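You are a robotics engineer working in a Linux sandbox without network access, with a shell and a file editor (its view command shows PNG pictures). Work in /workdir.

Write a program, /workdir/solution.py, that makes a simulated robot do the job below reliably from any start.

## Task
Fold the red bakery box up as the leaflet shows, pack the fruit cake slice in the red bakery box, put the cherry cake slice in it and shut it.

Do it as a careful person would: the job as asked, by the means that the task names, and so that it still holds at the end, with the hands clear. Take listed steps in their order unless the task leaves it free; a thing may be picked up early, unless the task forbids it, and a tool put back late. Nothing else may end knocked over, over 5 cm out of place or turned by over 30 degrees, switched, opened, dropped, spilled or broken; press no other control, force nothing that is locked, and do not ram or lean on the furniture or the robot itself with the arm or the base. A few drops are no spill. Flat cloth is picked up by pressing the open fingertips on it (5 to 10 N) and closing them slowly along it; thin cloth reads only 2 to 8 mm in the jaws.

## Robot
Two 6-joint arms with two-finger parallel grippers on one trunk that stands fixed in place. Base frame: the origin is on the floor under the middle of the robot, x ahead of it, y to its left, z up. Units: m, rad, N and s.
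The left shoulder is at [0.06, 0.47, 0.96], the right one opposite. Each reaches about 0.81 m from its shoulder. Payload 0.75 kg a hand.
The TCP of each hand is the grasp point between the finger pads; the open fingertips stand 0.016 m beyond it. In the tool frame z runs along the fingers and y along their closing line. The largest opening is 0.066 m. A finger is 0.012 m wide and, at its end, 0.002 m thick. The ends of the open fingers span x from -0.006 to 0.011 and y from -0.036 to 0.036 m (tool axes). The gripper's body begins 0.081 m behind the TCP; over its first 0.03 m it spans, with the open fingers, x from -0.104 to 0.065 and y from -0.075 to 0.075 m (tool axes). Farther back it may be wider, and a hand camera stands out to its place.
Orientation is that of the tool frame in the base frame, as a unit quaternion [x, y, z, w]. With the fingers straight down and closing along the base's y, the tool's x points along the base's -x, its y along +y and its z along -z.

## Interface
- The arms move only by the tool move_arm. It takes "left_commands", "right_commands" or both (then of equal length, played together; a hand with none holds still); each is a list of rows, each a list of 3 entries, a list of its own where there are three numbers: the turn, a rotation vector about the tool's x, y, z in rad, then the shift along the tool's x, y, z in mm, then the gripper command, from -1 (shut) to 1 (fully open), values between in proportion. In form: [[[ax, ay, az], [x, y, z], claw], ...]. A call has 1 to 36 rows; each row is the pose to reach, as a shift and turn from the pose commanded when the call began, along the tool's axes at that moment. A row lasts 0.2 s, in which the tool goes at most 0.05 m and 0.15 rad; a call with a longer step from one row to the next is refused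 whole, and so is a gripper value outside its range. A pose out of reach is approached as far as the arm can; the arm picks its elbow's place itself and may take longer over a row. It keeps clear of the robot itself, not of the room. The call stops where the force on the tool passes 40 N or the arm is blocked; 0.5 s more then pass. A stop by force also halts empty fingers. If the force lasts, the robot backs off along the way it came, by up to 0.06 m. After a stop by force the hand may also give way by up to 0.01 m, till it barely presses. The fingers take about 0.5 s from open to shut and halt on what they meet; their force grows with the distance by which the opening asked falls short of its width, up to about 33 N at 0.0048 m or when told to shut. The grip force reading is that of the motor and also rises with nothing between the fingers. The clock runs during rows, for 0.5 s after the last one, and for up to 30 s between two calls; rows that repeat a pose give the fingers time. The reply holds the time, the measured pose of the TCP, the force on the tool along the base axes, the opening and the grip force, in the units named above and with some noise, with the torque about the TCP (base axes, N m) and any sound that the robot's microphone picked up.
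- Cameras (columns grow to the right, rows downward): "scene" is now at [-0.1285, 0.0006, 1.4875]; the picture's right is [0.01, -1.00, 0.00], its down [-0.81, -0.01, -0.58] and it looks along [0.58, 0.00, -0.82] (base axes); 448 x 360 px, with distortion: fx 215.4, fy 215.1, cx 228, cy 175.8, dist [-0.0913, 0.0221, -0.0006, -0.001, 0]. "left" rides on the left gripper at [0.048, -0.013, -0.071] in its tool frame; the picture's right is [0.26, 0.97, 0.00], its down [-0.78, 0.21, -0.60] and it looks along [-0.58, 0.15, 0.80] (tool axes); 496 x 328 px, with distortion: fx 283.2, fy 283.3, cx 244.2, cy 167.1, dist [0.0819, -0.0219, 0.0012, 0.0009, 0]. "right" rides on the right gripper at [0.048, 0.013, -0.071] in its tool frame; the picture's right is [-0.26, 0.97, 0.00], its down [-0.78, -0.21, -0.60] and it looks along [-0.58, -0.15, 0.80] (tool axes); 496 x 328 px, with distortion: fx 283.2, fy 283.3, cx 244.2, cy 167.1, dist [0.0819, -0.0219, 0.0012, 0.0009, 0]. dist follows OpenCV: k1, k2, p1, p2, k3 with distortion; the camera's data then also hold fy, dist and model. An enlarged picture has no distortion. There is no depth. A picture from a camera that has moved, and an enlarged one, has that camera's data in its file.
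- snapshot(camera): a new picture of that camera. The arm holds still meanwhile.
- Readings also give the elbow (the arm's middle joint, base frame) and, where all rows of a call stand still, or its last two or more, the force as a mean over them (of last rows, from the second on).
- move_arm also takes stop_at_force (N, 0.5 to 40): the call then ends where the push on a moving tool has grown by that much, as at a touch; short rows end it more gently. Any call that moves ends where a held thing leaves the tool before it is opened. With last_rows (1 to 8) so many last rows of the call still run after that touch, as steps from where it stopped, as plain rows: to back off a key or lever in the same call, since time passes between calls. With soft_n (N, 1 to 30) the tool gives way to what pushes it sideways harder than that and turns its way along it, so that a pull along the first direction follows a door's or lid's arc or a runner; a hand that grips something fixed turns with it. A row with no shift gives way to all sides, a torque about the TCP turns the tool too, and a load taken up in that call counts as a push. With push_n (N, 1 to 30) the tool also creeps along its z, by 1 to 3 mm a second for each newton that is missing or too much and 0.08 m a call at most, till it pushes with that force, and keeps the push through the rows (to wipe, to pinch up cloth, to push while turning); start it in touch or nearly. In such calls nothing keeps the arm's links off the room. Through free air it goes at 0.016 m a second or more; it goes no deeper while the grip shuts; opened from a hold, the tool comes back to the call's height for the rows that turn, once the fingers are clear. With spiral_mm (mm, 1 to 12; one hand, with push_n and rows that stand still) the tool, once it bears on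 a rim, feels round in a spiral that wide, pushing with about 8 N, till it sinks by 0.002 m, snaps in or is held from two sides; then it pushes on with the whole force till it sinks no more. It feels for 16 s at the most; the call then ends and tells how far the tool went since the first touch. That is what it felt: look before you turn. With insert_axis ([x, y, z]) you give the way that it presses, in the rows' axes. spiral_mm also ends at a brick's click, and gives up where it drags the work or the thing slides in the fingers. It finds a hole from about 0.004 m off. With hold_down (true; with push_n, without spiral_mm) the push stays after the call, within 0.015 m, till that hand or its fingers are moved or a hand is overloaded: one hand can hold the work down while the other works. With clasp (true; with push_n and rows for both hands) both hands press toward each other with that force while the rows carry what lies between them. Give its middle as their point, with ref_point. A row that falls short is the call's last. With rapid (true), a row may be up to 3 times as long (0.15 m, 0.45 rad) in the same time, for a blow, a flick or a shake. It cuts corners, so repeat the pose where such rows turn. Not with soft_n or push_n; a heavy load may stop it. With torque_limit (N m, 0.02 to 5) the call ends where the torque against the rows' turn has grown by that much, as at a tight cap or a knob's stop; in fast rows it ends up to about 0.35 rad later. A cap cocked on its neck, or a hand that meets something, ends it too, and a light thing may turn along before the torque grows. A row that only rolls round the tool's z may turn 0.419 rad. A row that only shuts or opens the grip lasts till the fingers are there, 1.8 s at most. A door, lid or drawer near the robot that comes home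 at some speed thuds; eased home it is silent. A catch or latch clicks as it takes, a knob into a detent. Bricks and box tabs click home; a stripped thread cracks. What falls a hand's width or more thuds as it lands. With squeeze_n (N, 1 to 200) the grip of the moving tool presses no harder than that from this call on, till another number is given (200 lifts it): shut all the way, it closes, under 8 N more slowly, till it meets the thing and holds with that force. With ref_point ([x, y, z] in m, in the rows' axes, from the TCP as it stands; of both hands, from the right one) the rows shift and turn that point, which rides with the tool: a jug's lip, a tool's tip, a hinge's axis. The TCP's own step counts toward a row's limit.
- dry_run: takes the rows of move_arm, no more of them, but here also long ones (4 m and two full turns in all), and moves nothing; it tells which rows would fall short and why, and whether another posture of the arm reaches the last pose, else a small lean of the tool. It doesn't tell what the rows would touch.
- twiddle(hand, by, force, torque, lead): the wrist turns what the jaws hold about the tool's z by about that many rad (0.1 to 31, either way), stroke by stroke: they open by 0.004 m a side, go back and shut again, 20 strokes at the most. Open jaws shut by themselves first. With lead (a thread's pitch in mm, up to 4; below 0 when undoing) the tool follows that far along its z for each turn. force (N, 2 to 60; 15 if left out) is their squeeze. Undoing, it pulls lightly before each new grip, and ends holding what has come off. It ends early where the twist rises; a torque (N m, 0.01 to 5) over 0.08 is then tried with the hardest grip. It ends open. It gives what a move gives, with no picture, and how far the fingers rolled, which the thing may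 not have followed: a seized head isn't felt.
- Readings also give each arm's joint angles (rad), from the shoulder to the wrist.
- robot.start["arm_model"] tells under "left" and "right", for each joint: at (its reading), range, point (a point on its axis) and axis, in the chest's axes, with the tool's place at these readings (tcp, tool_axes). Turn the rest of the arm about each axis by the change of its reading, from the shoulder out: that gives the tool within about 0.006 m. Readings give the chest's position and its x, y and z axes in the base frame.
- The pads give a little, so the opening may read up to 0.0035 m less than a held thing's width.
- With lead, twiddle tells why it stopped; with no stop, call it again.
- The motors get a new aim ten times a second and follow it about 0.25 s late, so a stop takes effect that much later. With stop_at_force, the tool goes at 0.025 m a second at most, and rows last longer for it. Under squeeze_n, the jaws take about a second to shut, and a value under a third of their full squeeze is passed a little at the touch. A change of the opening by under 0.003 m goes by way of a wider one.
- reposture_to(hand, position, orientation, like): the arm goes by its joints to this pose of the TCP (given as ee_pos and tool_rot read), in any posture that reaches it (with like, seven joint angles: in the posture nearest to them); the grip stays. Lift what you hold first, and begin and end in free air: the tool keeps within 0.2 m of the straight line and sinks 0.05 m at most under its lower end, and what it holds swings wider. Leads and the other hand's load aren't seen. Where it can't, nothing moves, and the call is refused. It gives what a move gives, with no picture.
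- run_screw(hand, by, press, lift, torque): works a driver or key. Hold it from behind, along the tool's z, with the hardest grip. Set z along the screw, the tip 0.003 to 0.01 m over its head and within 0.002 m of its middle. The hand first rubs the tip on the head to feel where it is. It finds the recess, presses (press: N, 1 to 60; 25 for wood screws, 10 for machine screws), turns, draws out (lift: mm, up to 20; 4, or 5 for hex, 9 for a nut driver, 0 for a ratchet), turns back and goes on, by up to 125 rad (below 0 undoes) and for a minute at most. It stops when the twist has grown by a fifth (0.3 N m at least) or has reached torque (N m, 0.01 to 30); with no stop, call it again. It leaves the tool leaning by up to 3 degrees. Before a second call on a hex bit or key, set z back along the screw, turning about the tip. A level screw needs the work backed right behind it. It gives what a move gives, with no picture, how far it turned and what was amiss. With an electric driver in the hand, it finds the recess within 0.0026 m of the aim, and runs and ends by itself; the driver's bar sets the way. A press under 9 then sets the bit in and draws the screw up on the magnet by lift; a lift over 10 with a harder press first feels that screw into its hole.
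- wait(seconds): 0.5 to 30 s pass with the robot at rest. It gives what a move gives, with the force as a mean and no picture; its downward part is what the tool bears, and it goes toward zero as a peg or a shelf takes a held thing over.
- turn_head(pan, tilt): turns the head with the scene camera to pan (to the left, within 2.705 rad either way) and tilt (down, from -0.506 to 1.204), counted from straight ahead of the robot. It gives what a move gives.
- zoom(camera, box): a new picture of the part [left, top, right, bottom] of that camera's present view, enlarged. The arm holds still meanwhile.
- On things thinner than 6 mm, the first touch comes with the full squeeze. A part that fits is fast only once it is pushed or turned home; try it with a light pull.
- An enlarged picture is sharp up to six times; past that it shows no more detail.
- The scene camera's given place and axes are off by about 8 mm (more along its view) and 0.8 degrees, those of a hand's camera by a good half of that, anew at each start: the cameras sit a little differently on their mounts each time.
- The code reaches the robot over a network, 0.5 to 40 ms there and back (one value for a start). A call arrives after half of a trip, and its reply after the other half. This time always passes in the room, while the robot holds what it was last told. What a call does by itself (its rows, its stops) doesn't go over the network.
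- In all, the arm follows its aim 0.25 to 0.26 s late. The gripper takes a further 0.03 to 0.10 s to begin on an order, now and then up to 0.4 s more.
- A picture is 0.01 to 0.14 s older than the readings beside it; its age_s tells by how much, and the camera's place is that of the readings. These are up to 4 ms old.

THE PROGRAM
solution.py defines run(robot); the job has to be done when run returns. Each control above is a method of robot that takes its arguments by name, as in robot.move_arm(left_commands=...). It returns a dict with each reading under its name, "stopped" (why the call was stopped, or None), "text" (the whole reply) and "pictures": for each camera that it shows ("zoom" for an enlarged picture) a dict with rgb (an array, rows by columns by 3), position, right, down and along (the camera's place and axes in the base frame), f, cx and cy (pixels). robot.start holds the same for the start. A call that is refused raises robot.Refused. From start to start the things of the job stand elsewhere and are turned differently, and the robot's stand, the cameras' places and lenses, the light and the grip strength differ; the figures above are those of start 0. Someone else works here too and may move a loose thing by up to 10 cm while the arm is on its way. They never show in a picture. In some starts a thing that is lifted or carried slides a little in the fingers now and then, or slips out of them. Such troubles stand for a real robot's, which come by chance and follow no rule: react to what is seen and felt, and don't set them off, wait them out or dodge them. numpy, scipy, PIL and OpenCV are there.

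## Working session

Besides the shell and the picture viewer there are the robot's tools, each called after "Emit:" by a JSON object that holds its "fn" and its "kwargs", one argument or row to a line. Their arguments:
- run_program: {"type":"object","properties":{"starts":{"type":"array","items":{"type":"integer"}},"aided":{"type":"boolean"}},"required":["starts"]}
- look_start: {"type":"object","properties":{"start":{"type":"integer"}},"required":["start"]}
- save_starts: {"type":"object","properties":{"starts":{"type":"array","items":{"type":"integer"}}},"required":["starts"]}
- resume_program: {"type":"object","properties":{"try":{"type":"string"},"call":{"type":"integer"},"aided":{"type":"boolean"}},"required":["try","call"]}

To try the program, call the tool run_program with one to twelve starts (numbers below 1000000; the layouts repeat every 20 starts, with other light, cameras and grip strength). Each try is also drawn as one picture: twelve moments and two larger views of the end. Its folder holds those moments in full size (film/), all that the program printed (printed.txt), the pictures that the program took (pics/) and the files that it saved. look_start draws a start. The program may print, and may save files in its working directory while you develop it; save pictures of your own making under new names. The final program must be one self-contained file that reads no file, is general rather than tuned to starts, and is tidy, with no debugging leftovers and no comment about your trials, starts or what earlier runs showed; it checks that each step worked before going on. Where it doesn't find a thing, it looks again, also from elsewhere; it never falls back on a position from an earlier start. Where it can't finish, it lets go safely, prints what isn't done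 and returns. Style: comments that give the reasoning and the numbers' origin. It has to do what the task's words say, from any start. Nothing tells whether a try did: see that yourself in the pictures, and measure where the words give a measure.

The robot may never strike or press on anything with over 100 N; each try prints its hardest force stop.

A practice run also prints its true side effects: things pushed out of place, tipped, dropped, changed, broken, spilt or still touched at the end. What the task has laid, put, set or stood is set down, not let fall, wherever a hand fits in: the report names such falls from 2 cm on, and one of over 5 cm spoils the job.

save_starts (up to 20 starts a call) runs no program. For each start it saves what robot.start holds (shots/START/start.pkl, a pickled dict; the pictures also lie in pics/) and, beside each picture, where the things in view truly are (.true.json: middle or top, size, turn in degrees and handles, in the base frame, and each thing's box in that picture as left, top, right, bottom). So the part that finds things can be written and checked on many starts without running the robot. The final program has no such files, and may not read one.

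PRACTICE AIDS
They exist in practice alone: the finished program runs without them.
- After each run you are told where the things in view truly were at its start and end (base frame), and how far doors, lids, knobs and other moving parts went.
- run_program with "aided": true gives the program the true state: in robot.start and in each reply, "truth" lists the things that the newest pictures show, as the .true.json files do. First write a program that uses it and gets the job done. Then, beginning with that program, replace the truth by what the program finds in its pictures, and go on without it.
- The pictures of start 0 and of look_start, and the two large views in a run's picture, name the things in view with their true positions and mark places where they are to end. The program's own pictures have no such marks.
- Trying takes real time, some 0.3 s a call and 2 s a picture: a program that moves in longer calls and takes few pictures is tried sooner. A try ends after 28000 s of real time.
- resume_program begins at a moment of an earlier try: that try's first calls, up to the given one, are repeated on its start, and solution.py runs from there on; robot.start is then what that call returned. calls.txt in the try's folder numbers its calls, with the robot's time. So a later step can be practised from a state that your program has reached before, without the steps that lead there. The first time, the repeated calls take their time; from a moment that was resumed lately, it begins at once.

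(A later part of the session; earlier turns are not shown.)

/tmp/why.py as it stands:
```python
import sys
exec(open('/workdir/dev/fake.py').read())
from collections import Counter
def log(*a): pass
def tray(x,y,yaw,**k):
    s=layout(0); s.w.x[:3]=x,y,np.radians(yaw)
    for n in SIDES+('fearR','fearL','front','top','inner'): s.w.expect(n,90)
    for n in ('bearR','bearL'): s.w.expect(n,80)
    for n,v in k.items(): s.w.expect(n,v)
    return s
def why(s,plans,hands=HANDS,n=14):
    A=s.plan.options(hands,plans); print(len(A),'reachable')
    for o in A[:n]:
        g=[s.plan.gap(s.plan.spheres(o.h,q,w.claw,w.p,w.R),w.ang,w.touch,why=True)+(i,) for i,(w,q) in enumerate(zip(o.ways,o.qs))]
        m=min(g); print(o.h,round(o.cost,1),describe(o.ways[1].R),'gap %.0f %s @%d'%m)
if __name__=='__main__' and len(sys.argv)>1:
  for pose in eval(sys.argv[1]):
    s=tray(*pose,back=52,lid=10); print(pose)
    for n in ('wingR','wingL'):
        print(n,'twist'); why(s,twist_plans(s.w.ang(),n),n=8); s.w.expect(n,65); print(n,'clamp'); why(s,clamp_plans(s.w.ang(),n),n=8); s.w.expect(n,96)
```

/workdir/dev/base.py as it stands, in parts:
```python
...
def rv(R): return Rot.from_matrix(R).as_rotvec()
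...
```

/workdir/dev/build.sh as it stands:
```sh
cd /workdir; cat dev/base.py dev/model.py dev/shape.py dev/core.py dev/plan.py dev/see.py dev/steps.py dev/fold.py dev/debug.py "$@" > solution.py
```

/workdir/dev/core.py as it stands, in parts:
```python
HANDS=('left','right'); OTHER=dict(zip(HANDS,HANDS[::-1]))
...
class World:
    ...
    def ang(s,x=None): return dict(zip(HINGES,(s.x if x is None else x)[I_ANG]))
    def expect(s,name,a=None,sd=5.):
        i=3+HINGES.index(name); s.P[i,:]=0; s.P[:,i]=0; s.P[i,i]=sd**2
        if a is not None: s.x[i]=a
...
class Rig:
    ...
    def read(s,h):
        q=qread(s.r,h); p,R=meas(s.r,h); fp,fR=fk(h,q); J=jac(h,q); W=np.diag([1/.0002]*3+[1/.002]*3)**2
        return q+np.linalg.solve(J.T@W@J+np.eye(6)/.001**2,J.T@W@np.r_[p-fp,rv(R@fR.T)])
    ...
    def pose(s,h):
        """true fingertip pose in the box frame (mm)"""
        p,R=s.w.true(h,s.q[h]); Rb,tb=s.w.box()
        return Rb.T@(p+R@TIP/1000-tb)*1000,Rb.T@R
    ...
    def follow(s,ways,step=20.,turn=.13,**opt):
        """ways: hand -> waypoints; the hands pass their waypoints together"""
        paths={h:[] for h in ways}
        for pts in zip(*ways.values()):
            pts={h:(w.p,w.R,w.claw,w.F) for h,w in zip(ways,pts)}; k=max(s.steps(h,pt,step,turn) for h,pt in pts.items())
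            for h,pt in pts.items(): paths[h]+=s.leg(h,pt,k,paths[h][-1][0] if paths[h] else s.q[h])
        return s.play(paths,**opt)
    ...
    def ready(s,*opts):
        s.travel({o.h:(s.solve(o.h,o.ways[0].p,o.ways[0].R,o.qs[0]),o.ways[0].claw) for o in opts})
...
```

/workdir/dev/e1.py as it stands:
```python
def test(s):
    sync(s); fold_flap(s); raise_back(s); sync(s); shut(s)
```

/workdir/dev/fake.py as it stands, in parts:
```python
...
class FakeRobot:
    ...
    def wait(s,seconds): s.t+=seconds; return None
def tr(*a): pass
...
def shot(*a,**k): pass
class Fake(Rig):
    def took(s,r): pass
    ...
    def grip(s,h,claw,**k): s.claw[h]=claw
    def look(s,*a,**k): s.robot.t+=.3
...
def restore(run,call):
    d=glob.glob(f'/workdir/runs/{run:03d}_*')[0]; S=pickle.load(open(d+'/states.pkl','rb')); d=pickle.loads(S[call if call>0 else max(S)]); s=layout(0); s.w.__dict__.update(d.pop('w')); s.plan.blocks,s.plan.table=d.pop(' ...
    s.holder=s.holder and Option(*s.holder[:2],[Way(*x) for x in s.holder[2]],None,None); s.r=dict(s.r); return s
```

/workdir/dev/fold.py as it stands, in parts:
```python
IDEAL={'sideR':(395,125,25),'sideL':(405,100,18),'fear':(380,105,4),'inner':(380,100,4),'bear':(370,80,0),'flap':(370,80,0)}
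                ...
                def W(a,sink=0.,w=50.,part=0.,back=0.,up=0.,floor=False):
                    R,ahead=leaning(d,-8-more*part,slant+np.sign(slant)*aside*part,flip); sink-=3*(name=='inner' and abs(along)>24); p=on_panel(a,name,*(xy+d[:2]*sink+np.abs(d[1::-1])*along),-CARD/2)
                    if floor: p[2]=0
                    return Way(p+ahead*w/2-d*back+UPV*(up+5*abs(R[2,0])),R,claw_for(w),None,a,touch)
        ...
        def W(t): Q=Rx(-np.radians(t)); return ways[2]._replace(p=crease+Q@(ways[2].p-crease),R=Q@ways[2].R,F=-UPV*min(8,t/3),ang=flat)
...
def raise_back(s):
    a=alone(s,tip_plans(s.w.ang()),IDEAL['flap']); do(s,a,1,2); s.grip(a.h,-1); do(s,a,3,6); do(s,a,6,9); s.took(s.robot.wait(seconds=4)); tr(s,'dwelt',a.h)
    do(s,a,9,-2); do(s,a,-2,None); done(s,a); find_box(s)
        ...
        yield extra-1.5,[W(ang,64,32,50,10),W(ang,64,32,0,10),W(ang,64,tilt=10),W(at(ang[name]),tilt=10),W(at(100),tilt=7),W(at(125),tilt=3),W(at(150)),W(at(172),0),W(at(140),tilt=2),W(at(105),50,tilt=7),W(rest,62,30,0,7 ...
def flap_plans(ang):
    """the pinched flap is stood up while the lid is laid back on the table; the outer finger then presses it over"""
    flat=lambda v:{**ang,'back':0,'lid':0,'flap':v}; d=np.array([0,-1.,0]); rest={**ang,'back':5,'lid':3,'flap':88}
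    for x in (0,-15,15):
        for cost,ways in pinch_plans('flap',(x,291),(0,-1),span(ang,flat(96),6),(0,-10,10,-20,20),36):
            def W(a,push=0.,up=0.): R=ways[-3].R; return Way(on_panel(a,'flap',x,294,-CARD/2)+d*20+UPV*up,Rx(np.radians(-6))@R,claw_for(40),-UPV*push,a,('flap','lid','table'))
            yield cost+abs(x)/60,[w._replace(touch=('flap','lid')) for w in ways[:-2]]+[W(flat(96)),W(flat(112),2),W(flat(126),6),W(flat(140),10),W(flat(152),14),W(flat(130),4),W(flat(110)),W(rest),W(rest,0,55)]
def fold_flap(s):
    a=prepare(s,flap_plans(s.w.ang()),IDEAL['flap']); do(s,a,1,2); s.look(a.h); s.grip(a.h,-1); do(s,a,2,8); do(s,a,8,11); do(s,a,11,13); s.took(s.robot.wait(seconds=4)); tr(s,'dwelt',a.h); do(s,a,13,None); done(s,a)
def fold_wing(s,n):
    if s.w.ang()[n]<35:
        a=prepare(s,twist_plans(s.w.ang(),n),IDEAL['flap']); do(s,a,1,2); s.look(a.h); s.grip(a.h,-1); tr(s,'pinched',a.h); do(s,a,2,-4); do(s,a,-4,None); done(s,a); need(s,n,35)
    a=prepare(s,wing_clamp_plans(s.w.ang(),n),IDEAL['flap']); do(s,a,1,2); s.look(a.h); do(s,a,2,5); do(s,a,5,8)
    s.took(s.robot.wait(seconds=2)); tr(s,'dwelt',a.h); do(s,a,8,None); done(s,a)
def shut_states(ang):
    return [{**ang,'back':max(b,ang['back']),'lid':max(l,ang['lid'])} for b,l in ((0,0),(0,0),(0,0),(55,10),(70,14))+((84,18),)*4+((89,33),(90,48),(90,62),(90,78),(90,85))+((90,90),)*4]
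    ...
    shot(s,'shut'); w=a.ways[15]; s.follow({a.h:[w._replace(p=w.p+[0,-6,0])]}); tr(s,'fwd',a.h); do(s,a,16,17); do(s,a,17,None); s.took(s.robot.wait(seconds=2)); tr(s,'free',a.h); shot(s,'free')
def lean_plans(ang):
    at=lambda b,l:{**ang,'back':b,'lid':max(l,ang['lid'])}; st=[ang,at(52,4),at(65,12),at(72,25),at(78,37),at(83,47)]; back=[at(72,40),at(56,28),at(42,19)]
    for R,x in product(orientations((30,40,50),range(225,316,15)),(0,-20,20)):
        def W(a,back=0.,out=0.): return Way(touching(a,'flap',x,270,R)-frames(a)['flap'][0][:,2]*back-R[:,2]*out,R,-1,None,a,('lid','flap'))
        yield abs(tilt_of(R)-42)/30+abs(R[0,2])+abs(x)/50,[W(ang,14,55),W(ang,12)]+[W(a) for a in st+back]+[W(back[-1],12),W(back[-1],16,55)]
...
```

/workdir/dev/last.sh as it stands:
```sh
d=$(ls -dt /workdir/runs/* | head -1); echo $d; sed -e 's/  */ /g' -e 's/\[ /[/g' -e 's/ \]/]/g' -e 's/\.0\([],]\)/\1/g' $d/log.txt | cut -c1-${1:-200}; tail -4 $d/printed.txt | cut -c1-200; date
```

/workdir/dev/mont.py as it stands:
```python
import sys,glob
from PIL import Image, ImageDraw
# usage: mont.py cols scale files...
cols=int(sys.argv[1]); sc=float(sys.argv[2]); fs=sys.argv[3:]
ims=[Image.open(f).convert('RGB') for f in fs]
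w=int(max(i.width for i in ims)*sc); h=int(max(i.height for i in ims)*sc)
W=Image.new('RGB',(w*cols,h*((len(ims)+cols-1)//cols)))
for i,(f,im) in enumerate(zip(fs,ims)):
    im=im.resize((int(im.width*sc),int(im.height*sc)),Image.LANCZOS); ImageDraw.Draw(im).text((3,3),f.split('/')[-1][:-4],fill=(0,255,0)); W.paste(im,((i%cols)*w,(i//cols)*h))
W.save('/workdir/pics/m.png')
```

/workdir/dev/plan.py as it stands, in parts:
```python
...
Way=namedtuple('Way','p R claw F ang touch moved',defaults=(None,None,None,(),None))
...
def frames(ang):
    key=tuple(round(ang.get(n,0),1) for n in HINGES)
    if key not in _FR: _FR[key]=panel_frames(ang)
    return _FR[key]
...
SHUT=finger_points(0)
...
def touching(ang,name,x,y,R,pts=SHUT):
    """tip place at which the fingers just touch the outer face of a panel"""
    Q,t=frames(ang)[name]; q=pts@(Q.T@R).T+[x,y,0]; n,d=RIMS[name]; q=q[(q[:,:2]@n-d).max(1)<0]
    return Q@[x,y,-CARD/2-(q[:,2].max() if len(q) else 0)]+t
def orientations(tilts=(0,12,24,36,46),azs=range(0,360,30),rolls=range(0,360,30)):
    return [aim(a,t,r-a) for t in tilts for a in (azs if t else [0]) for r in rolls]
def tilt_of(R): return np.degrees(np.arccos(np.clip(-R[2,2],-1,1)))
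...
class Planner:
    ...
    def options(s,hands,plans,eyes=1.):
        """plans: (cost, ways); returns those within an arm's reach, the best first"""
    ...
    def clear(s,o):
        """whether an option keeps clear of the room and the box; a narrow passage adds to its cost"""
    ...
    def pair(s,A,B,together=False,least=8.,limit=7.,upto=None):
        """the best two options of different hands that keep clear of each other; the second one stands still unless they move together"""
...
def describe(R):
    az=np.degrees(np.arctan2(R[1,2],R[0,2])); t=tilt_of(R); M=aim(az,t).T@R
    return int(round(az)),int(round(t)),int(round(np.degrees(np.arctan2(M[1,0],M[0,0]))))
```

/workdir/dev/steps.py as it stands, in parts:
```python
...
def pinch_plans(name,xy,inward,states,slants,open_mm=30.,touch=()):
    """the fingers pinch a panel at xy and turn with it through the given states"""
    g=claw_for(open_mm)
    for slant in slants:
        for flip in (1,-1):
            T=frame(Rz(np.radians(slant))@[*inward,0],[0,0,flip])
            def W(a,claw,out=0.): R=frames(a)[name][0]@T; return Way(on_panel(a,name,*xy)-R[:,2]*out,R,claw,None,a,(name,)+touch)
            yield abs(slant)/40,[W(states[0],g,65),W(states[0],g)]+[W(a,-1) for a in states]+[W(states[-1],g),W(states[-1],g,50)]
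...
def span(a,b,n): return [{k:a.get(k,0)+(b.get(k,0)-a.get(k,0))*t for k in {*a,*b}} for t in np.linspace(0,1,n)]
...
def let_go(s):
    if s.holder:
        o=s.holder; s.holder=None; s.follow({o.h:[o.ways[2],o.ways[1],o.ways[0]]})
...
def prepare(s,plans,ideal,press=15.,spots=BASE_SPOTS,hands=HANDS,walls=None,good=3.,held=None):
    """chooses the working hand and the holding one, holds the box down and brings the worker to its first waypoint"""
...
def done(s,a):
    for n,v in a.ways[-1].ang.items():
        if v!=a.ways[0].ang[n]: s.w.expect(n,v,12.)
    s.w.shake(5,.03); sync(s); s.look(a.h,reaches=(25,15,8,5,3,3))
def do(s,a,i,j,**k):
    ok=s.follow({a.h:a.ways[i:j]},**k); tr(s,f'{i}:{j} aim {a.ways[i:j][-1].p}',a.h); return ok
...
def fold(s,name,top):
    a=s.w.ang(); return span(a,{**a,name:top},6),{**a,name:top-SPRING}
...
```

View /workdir/pics/leaf2.png

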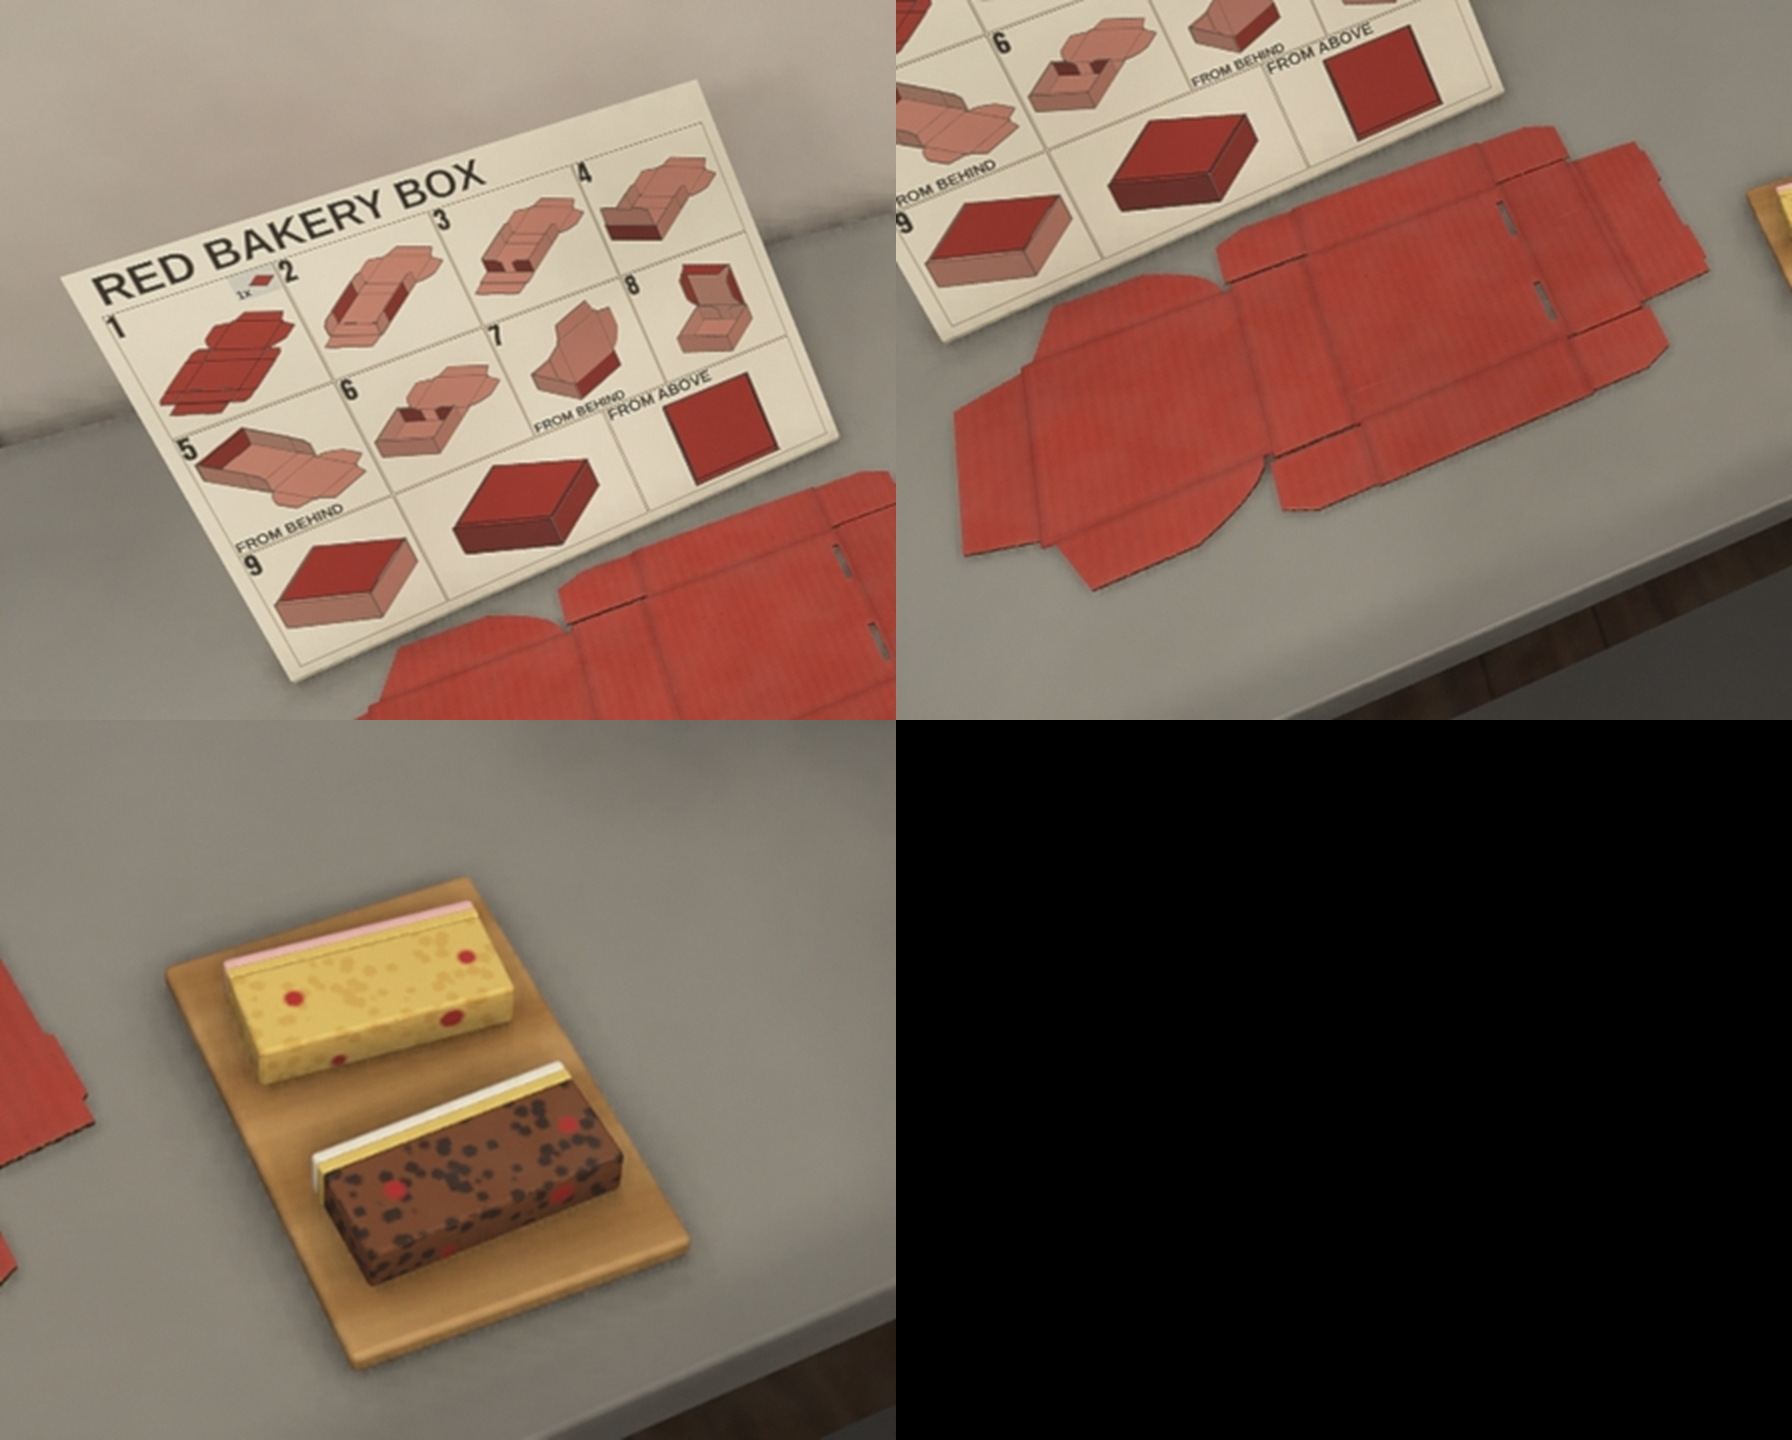

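View /workdir/pics/leaf.png

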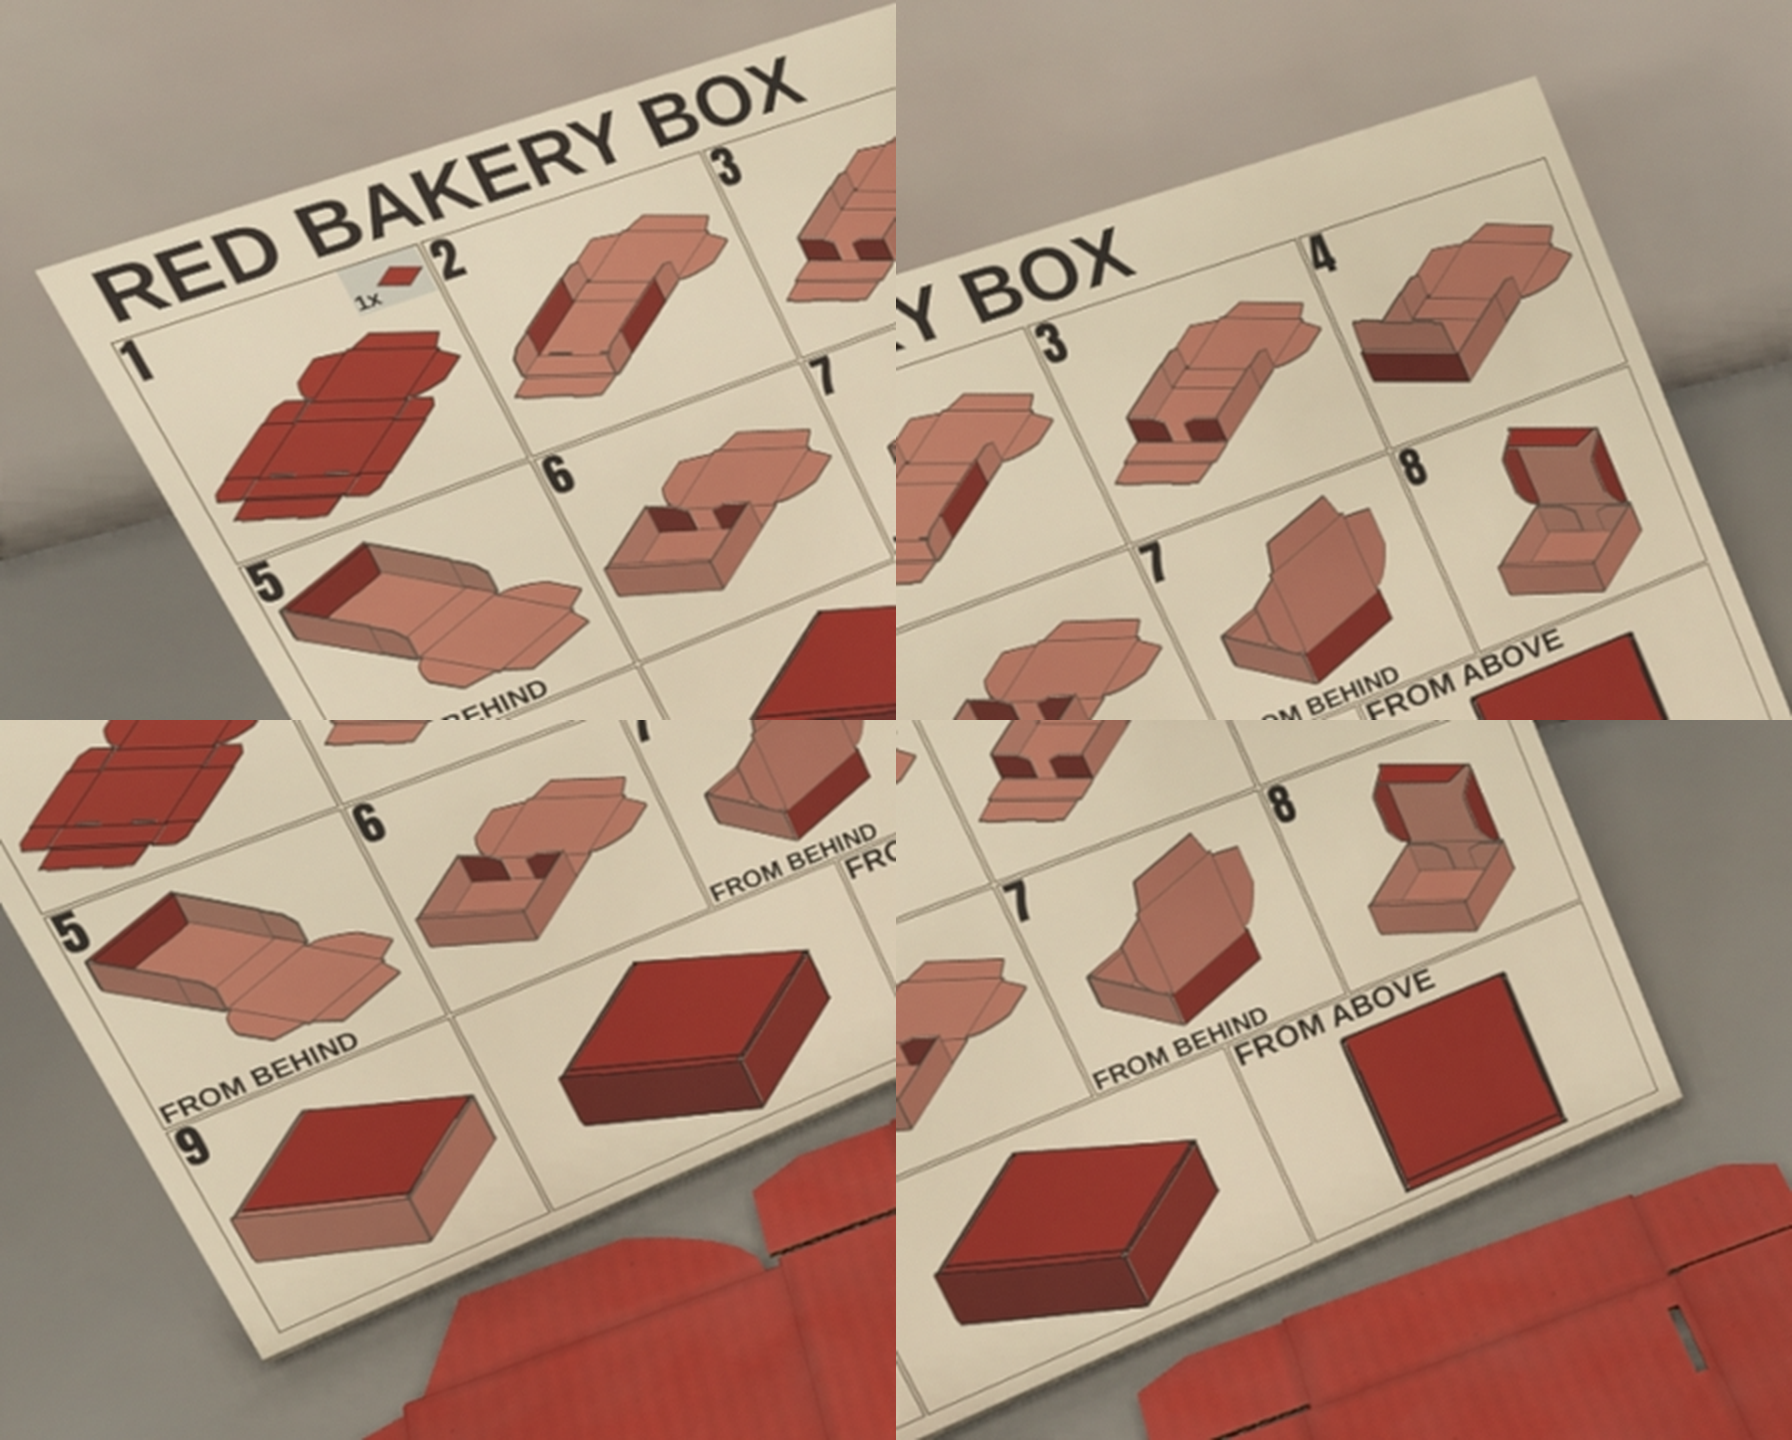

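```bash
cd /workdir; cp dev/fold.py /tmp/fold_old.py; python - <<'EOF'
s=open('dev/fold.py').read()
i=s.index('def flap_plans'); j=s.index('def fold_wing')
s=s[:i]+'''def flap_plans(ang):
    """the pinched flap is stood up while the lid is laid back on the table"""
    flat=lambda v:{**ang,'back':0,'lid':0,'flap':v}; rest={**ang,'back':5,'lid':3,'flap':55}
    for x in (0,-15,15):
        for cost,ways in pinch_plans('flap',(x,291),(0,-1),span(ang,flat(90),5)+[flat(106),flat(80),rest],(0,-10,10,-20,20),36,('lid',)): yield cost+abs(x)/60,ways
def fold_flap(s):
    a=prepare(s,flap_plans(s.w.ang()),IDEAL['flap']); do(s,a,1,2); s.look(a.h); s.grip(a.h,-1); do(s,a,2,8); do(s,a,8,None); done(s,a)
'''+s[j:]
i=s.index('def shut_states'); j=s.index('def lean_plans')
s=s[:i]+'''def lid_at(ang,back,lid,flap): return {**ang,'back':back,'lid':lid,'flap':flap}
def on_flap(a,x,R,back=0.,out=0.,push=0.):
    n=frames(a)['flap'][0][:,2]; return Way(touching(a,'flap',x,288,R)-n*back-R[:,2]*out,R,-1,n*push,a,('flap','lid'))
def stand_plans(ang):
    st=[ang]+[lid_at(ang,b,max(l,ang['lid']),ang['flap']+f) for b,l,f in ((52,13,2),(62,20,3),(69,29,4),(74,38,5))]
    for R in orientations((30,40,48),range(225,316,15)):
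        yield abs(tilt_of(R)-40)/30+abs(R[0,2]),[on_flap(ang,-22,R,18,55),on_flap(ang,-22,R,16)]+[on_flap(a,-22,R) for a in st]
TUCK=((80,46,68,3),(85,54,82,8),(88,61,97,13),(88,68,112,17),(88,73,112,16),(88,78,110,15))
def tuck_plans(ang):
    for R in orientations((30,38,46),range(45,136,15)):
        push=[on_flap(lid_at(ang,*x[:3]),22,R,push=x[3]) for x in TUCK]; end=lid_at(ang,88,78,92)
        yield abs(tilt_of(R)-40)/30+abs(R[0,2]),[on_flap(ang,22,R,15,50),on_flap(ang,22,R,14),on_flap(ang,22,R,push=1),on_flap(ang,22,R,push=1)]+push+[on_flap(end,22,R,4),on_flap(end,22,R,15,45)]
def backstop_plans(ang,first):
    st=[lid_at(ang,*x[:3]) for x in TUCK]; touch=('back','lid')
    for R in orientations((15,25,35),range(225,316,15)):
        P=SHUT@R.T; y=75.5-P[P[:,2]<26,1].min(); W=lambda a,back,up=0.,push=0.:Way(np.array([0,y+back,28+up]),R,-1,np.array([0,-push,0]),a,touch)
        if abs(rv(R@first.R.T)[2])<.8: yield abs(tilt_of(R)-25)/30+abs(R[0,2]),[first,first,first,W(ang,20)]+[W(a,51*np.cos(np.radians(a['back'])),push=max(0,x[3]-4)) for a,x in zip(st,TUCK)]+[W(st[-1],8),W(st[-1],25,60)]
def shut(s):
    P=s.plan; a=prepare(s,stand_plans(s.w.ang()),IDEAL['flap'],spots=[],walls=('front',),held=6); do(s,a,1,4); do(s,a,4,None); ang=a.ways[-1].ang
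    for n in ('back','lid','flap'): s.w.expect(n,ang[n])
    let_go(s); tr(s,'let go'); shot(s,'1stand')
    b,c=P.pair(P.options([OTHER[a.h]],tuck_plans(ang)),P.options([a.h],backstop_plans(ang,a.ways[-1]),0),True); log([(o.h,round(o.cost,1),round(o.gap),describe(o.ways[4].R)) for o in (b,c)],P.apart)
    s.ready(b); do(s,b,1,3); w=a.ways[-1]; s.follow({a.h:[w._replace(p=w.p+[0,15,15]),w._replace(p=w.p+[0,110,0]),c.ways[3]._replace(p=c.ways[3].p+[0,15,60]),c.ways[3]]}); tr(s,'behind',a.h); shot(s,'2behind')
    for i in range(4,12):
        s.follow({o.h:o.ways[i:i+1] for o in (b,c)}); tr(s,f'{i} {b.ways[i].p}',b.h); tr(s,f'   {c.ways[i].p}',c.h)
        if i==9: shot(s,'3in')
    s.took(s.robot.wait(seconds=3)); tr(s,'free'); shot(s,'4free')
'''+s[j:]
open('dev/fold.py','w').write(s)
EOF
cat > /tmp/a.py <<'EOF'
exec(open('/tmp/why.py').read())
def log(*a): print(*a)
s=restore(57,235); fold_flap(s); raise_back(s); s.w.expect('lid',8); shut(s)
EOF
OMP_NUM_THREADS=1 python /tmp/a.py
```

```text
do [('left', 0.6, 17, (-90, 27, -90), [0.0, 188.0, 184.0]), ('right', -0.6, 25, (0, 30, 180), [0.0, -71.0, 29.0])] -0.1
alone left 0.9 35 (0, 0, 0) [  0. -71.  29.]
do [('left', 0.4, 39, (-90, 40, -90), [-22.0, 213.0, 152.0]), ('right', 1.1, 15, (0, 20, 180), [12.0, -71.0, 29.0])] 1.3
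[('right', np.float64(2.8), 7, (90, 46, 120)), ('left', np.float64(0.9), 14, (-105, 35, -135))] 24.420172120882086
```

```bash
cd /workdir; sh dev/build.sh dev/resume.py dev/e1.py
```

```text
(no output)
```

Emit:
{"fn": "resume_program", "kwargs": {
  "try": "057_start0",
  "call": 235,
  "aided": true
}}

```text
start 0: the program ran to its end; ended at 450 s after 33 calls; force stops 1, the hardest at 40 N; side effects: sb box flap is still touched; picture: runs/064_start0/film.png
truly, at the start (base frame, m): red bakery box middle [0.351, 0.151, 0.741], turned 32.0 degrees; fruit cake slice middle [0.536, -0.107, 0.76], turned -56.0 degrees; red bakery box inside top [0.35, 0.153, 0.743], turned 32.0 degrees; cherry cake slice middle [0.613, -0.061, 0.76], turned -63.0 degrees; red bakery box back wall middle [0.298, 0.236, 0.741], turned to -0.0 degrees (shut 90.0, open 0.0); red bakery box left side middle [0.264, 0.097, 0.741], turned to -0.0 degrees (shut 90.0, open 0.0); red bakery box left back ear middle [0.212, 0.182, 0.741], turned to 0.0 degrees (shut 90.0, open 0.0); red bakery box front wall middle [0.404, 0.067, 0.741], turned to -0.0 degrees (shut 90.0, open 0.0); red bakery box right side middle [0.438, 0.205, 0.741], turned to -0.0 degrees (shut 90.0, open 0.0); red bakery box right back ear middle [0.385, 0.29, 0.741], turned to 0.0 degrees (shut 90.0, open 0.0); red bakery box left front ear middle [0.317, 0.013, 0.741], turned to -0.0 degrees (shut 90.0, open 0.0); red bakery box wall top middle [0.419, 0.042, 0.741], turned to -0.0 degrees (shut 90.0, open 0.0); red bakery box lid middle [0.248, 0.316, 0.741], turned to 0.0 degrees (shut 90.0, open 0.0); red bakery box right front ear middle [0.49, 0.12, 0.741], turned to -0.0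 degrees (shut 90.0, open 0.0); red bakery box inner wall middle [0.434, 0.018, 0.741], turned to 0.0 degrees (shut 90.0, open 0.0); red bakery box right lid wing middle [0.324, 0.367, 0.741], turned to 0.0 degrees (shut 90.0, open 0.0)
truly, at the end (base frame, m): red bakery box middle [0.375, 0.114, 0.741], turned 3.0 degrees; fruit cake slice middle [0.536, -0.108, 0.76], turned -56.0 degrees; red bakery box inside top [0.375, 0.116, 0.743], turned 3.0 degrees; cherry cake slice middle [0.613, -0.062, 0.76], turned -63.0 degrees; red bakery box lid flap middle [0.374, 0.126, 0.924], turned to 58.7 degrees (shut 90.0, open 0.0); red bakery box wall top middle [0.379, 0.043, 0.794], turned to 73.8 degrees (shut 90.0, open 0.0); red bakery box inner wall middle [0.379, 0.047, 0.769], turned to 105.1 degrees (shut 90.0, open 0.0); red bakery box front wall middle [0.379, 0.04, 0.767], turned to 89.7 degrees (shut 90.0, open 0.0); red bakery box right front ear middle [0.427, 0.046, 0.768], turned to 89.6 degrees (shut 90.0, open 0.0); red bakery box left front ear middle [0.331, 0.041, 0.768], turned to 89.6 degrees (shut 90.0, open 0.0); red bakery box lid middle [0.372, 0.172, 0.856], turned to 31.2 degrees (shut 90.0, open 0.0); red bakery box left lid wing middle [0.304, 0.149, 0.852], turned to 97.9 degrees (shut 90.0, open 0.0); red bakery box right side middle [0.452, 0.119, 0.767], turned to 88.6 degrees (shut 90.0, open 0.0); red bakery box left side middle [0.298, 0.11, 0.767], turned to 88.5 degrees (shut 90.0, open 0.0); red bakery box right lid wing middle [0.442, 0.157, 0.852], turned to 97.2 degrees (shut 90.0, open 0.0); red bakery box right back ear middle [0.419, 0.188, 0.768], turned to 88.8 degrees (shut 90.0, open 0.0)
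truly, parts that move: red bakery box back wall turns from 90 (shut) to 0 (open) degrees: -0 at the start, -0 to 91 on the way, 78.7 at the end; red bakery box left side turns from 90 (shut) to 0 (open) degrees: -0 at the start, -0 to 88.7 on the way, 88.5 at the end; red bakery box left back ear turns from 90 (shut) to 0 (open) degrees: 0 at the start, 0 to 100.6 on the way, 85.8 at the end; red bakery box front wall turns from 90 (shut) to 0 (open) degrees: -0 at the start, -0 to 90.5 on the way, 89.7 at the end; red bakery box right side turns from 90 (shut) to 0 (open) degrees: -0 at the start, -0 to 89.3 on the way, 88.6 at the end; red bakery box right back ear turns from 90 (shut) to 0 (open) degrees: 0 at the start, 0 to 101 on the way, 88.8 at the end; red bakery box left front ear turns from 90 (shut) to 0 (open) degrees: -0 at the start, -0 to 89.6 on the way, 89.6 at the end; red bakery box wall top turns from 90 (shut) to 0 (open) degrees: -0 at the start, -0 to 77.8 on the way, 73.8 at the end
```

```bash
cd /workdir; sh dev/last.sh; d=$(ls -dt runs/* | head -1); python dev/mont.py 4 1 $d/s_*.jpg
```

```text
/workdir/runs/064_start0
do [('left', 0.6, 17, (-90, 27, -90), [0, 187, 184]), ('right', -0.6, 25, (0, 30, 180), [0, -71, 29])] -0.1
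#238 1:2 aim [0. 187.2 184.4] sideR=89 sideL=89 fearR=90 bearR=86 bearL=85 front=90 top=77 inner=103 lid=18 wingR=97 wingL=98 <382 107 2 t0> [-0.3 187.7 182.1] F[2 1 6] w35.7
#241 2:8 aim [0. 255.5 28.2] bearR=84 bearL=80 lid=0 flap=106 [-1.4 255.9 26.] F[-13 7 4] w1.8
#242 8:None aim [0. 297. 94.5] lid=6 flap=52 <381 107 3 t0> [-0.2 296.9 92.9] F[-2 -1 -9] w35.7
alone left 0.9 35 (0, 0, 0) [0. -71. 29.]
#247 1:2 aim [0. -70.6 29.] back=5 <378 112 3 t0> [0.1 -69.4 27.1] F[4 -4 4] w35.7
#249 3:6 aim [0. -1.2 128.] bearL=84 back=34 lid=11 <372 149 2 t42> [-3.3 1.2 123.1] F[8 -6 -3] w9.0
#250 6:9 aim [0. 118.9 141.7] bearR=92 bearL=92 back=91 <370 204 1 t91> [-1.1 118.5 145.6] F[-10 0 22] w9.1
#251 dwelt bearR=101 bearL=101 <370 205 1 t91> [-1.2 118.7 145.5] F[-9 1 21] w9.1
#252 9:-2 aim [0. -70.6 29.] bearR=85 bearL=84 top=73 inner=107 back=38 <375 113 3 t1> [-0.9 -69.3 26.8] F[14 -19 -7] w8.4
#253 -2:None aim [0. -70.6 84.] inner=106 <374 113 3 t0> [-0.4 -69.7 81.7] F[-2 1 -7] w35.9
box off [-2.5 -2.2 0.] 0.96 0.03
do [('left', 0.4, 40, (-90, 40, -90), [-22, 206, 160]), ('right', 1.2, 14, (0, 20, 180), [12, -71, 29])] 1.4
#261 pinched <374 114 3 t0> [10.2 -70.2 27.8] F[-7 -16 8] w8.3
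#263 1:4 aim [-22. 153.8 189.7] bearL=86 lid=14 flap=59 [-23.4 155.5 187.] F[1 2 -7] w0.0
#264 4:None aim [-22. 12.5 185.8] bearR=89 back=80 lid=29 flap=73 [-22.7 12.5 184.6] F[-9 8 2] w0.0
#265 let go lid=33 flap=63 
[('right', np.float64(3.0), 7, (90, 46, 120)), ('left', np.float64(0.9), 15, (-90, 35, -120))] 24.33739933875824
!! stopped in row 3 (right hand): the force on the tool passed its limit at 40 N (the readings are from after the stop); the commanded pose is now the measured one
 t=time.time(); o=getattr(s.r,n)(**k); e=DBG['t'].setdefault(n,[0,0]); e[0]+=1; e[1]+=round(time.time()-t); return o
 ~~~~~~~~~~~~~~^^^^^
 return self._answer()
 ~~~~~~~~~~~~^^
Refused: it found no way there; nothing moved

102 450.0 {'move_arm': [21, 84], 'snapshot': [8, 8], 'wait': [1, 7], 'zoom': [2, 2]}
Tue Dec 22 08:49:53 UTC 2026
```

```bash
cd /workdir; tail -4 runs/064_start0/calls.txt; cat > /tmp/b.py <<'EOF'
exec(open('/tmp/why.py').read())
def log(*a): print(*a)
S=pickle.load(open('/workdir/runs/064_start0/states.pkl','rb')); print(sorted(S)[-5:])
for c in sorted(S)[-3:]:
    s=restore(64,c); print(c,[(np.round(s.q[h],2).tolist(),s.pose(h)[0].round(),describe(s.pose(h)[1])) for h in HANDS])
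s=restore(64,266); P=s.plan; ang=s.w.ang()
A=P.options(['right'],tuck_plans(ang))
for o in A[:12]: print(round(o.cost,1),P.clear(o),round(o.gap),describe(o.ways[0].R),np.round(o.qs[[0,4,-1]],2).tolist())
EOF
OMP_NUM_THREADS=1 python /tmp/b.py; python dev/mont.py 2 1 runs/064_start0/film/11* runs/064_start0/s_1stand.jpg
```

```text
264 446.1 s move_arm
265 448.1 s move_arm
266 448.1 s zoom
267 450.0 s move_arm
[263, 264, 265, 266, 267]
265 [([-0.62, 0.13, 2.01, -0.88, 0.71, -0.14], array([-23.,  10., 186.]), (-90, 41, -90)), ([1.14, 0.98, 0.81, -0.4, 1.22, -2.11], array([ 10., -74.,  71.]), (-3, 19, 177))]
266 [([-0.62, 0.13, 2.01, -0.88, 0.71, -0.14], array([-23.,  10., 186.]), (-90, 41, -90)), ([1.14, 0.98, 0.81, -0.4, 1.22, -2.11], array([ 10., -74.,  71.]), (-3, 19, 177))]
267 [([-0.62, 0.13, 2.01, -0.89, 0.71, -0.13], array([-22.,   8., 188.]), (-90, 41, -90)), ([1.14, 0.98, 0.8, -0.4, 1.23, -2.11], array([ 12., -75.,  74.]), (-4, 19, 176))]
1.1 True 5 (90, 46, 180) [[0.9, 0.71, 0.93, 0.56, 0.97, 2.06], [0.9, 0.76, 1.1, 0.68, 0.8, 1.88], [0.76, 0.67, 1.53, 0.98, 0.69, 1.39]]
1.1 True 7 (90, 46, 120) [[0.9, 0.73, 0.9, 0.56, 0.98, 1.02], [0.89, 0.78, 1.07, 0.67, 0.81, 0.84], [0.76, 0.67, 1.51, 0.97, 0.7, 0.35]]
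1.1 True 5 (90, 46, 150) [[0.9, 0.72, 0.91, 0.56, 0.97, 1.54], [0.89, 0.77, 1.09, 0.68, 0.81, 1.36], [0.76, 0.67, 1.52, 0.98, 0.7, 0.87]]
1.1 True 5 (90, 46, -150) [[0.9, 0.71, 0.93, 0.56, 0.96, 2.59], [0.9, 0.76, 1.1, 0.68, 0.8, 2.4], [0.76, 0.66, 1.53, 0.98, 0.69, 1.91]]
1.2 True 9 (90, 46, 90) [[0.9, 0.73, 0.9, 0.56, 0.98, 0.5], [0.89, 0.78, 1.06, 0.67, 0.81, 0.32], [0.76, 0.68, 1.5, 0.96, 0.7, -0.16]]
1.3 True 7 (90, 46, 60) [[0.9, 0.74, 0.88, 0.55, 0.99, -0.01], [0.9, 0.78, 1.06, 0.66, 0.82, -0.2], [0.76, 0.67, 1.5, 0.96, 0.7, -0.68]]
1.4 True 7 (90, 46, -60) [[0.91, 0.72, 0.92, 0.55, 0.97, -2.11], [0.9, 0.76, 1.09, 0.67, 0.8, -2.3], [0.77, 0.66, 1.52, 0.97, 0.69, -2.78]]
1.5 True 7 (75, 46, 105) [[0.97, 0.6, 1.13, 0.38, 0.72, 1.07], [0.96, 0.69, 1.24, 0.54, 0.56, 0.88], [0.84, 0.58, 1.68, 1.1, 0.42, 0.18]]
1.5 True 8 (75, 46, 75) [[0.98, 0.61, 1.12, 0.38, 0.72, 0.56], [0.96, 0.69, 1.23, 0.53, 0.56, 0.36], [0.84, 0.59, 1.67, 1.09, 0.42, -0.33]]
1.6 True 5 (75, 46, 135) [[0.98, 0.6, 1.13, 0.38, 0.71, 1.6], [0.96, 0.68, 1.25, 0.54, 0.55, 1.4], [0.84, 0.58, 1.69, 1.11, 0.42, 0.69]]
1.6 True 7 (75, 38, 105) [[1.0, 0.71, 0.85, 0.21, 0.98, 1.25], [0.97, 0.74, 1.07, 0.3, 0.75, 1.11], [0.87, 0.6, 1.55, 0.61, 0.51, 0.68]]
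1.6 True 5 (75, 38, 135) [[1.0, 0.7, 0.87, 0.21, 0.97, 1.77], [0.97, 0.74, 1.08, 0.3, 0.75, 1.64], [0.87, 0.59, 1.56, 0.61, 0.5, 1.2]]
```

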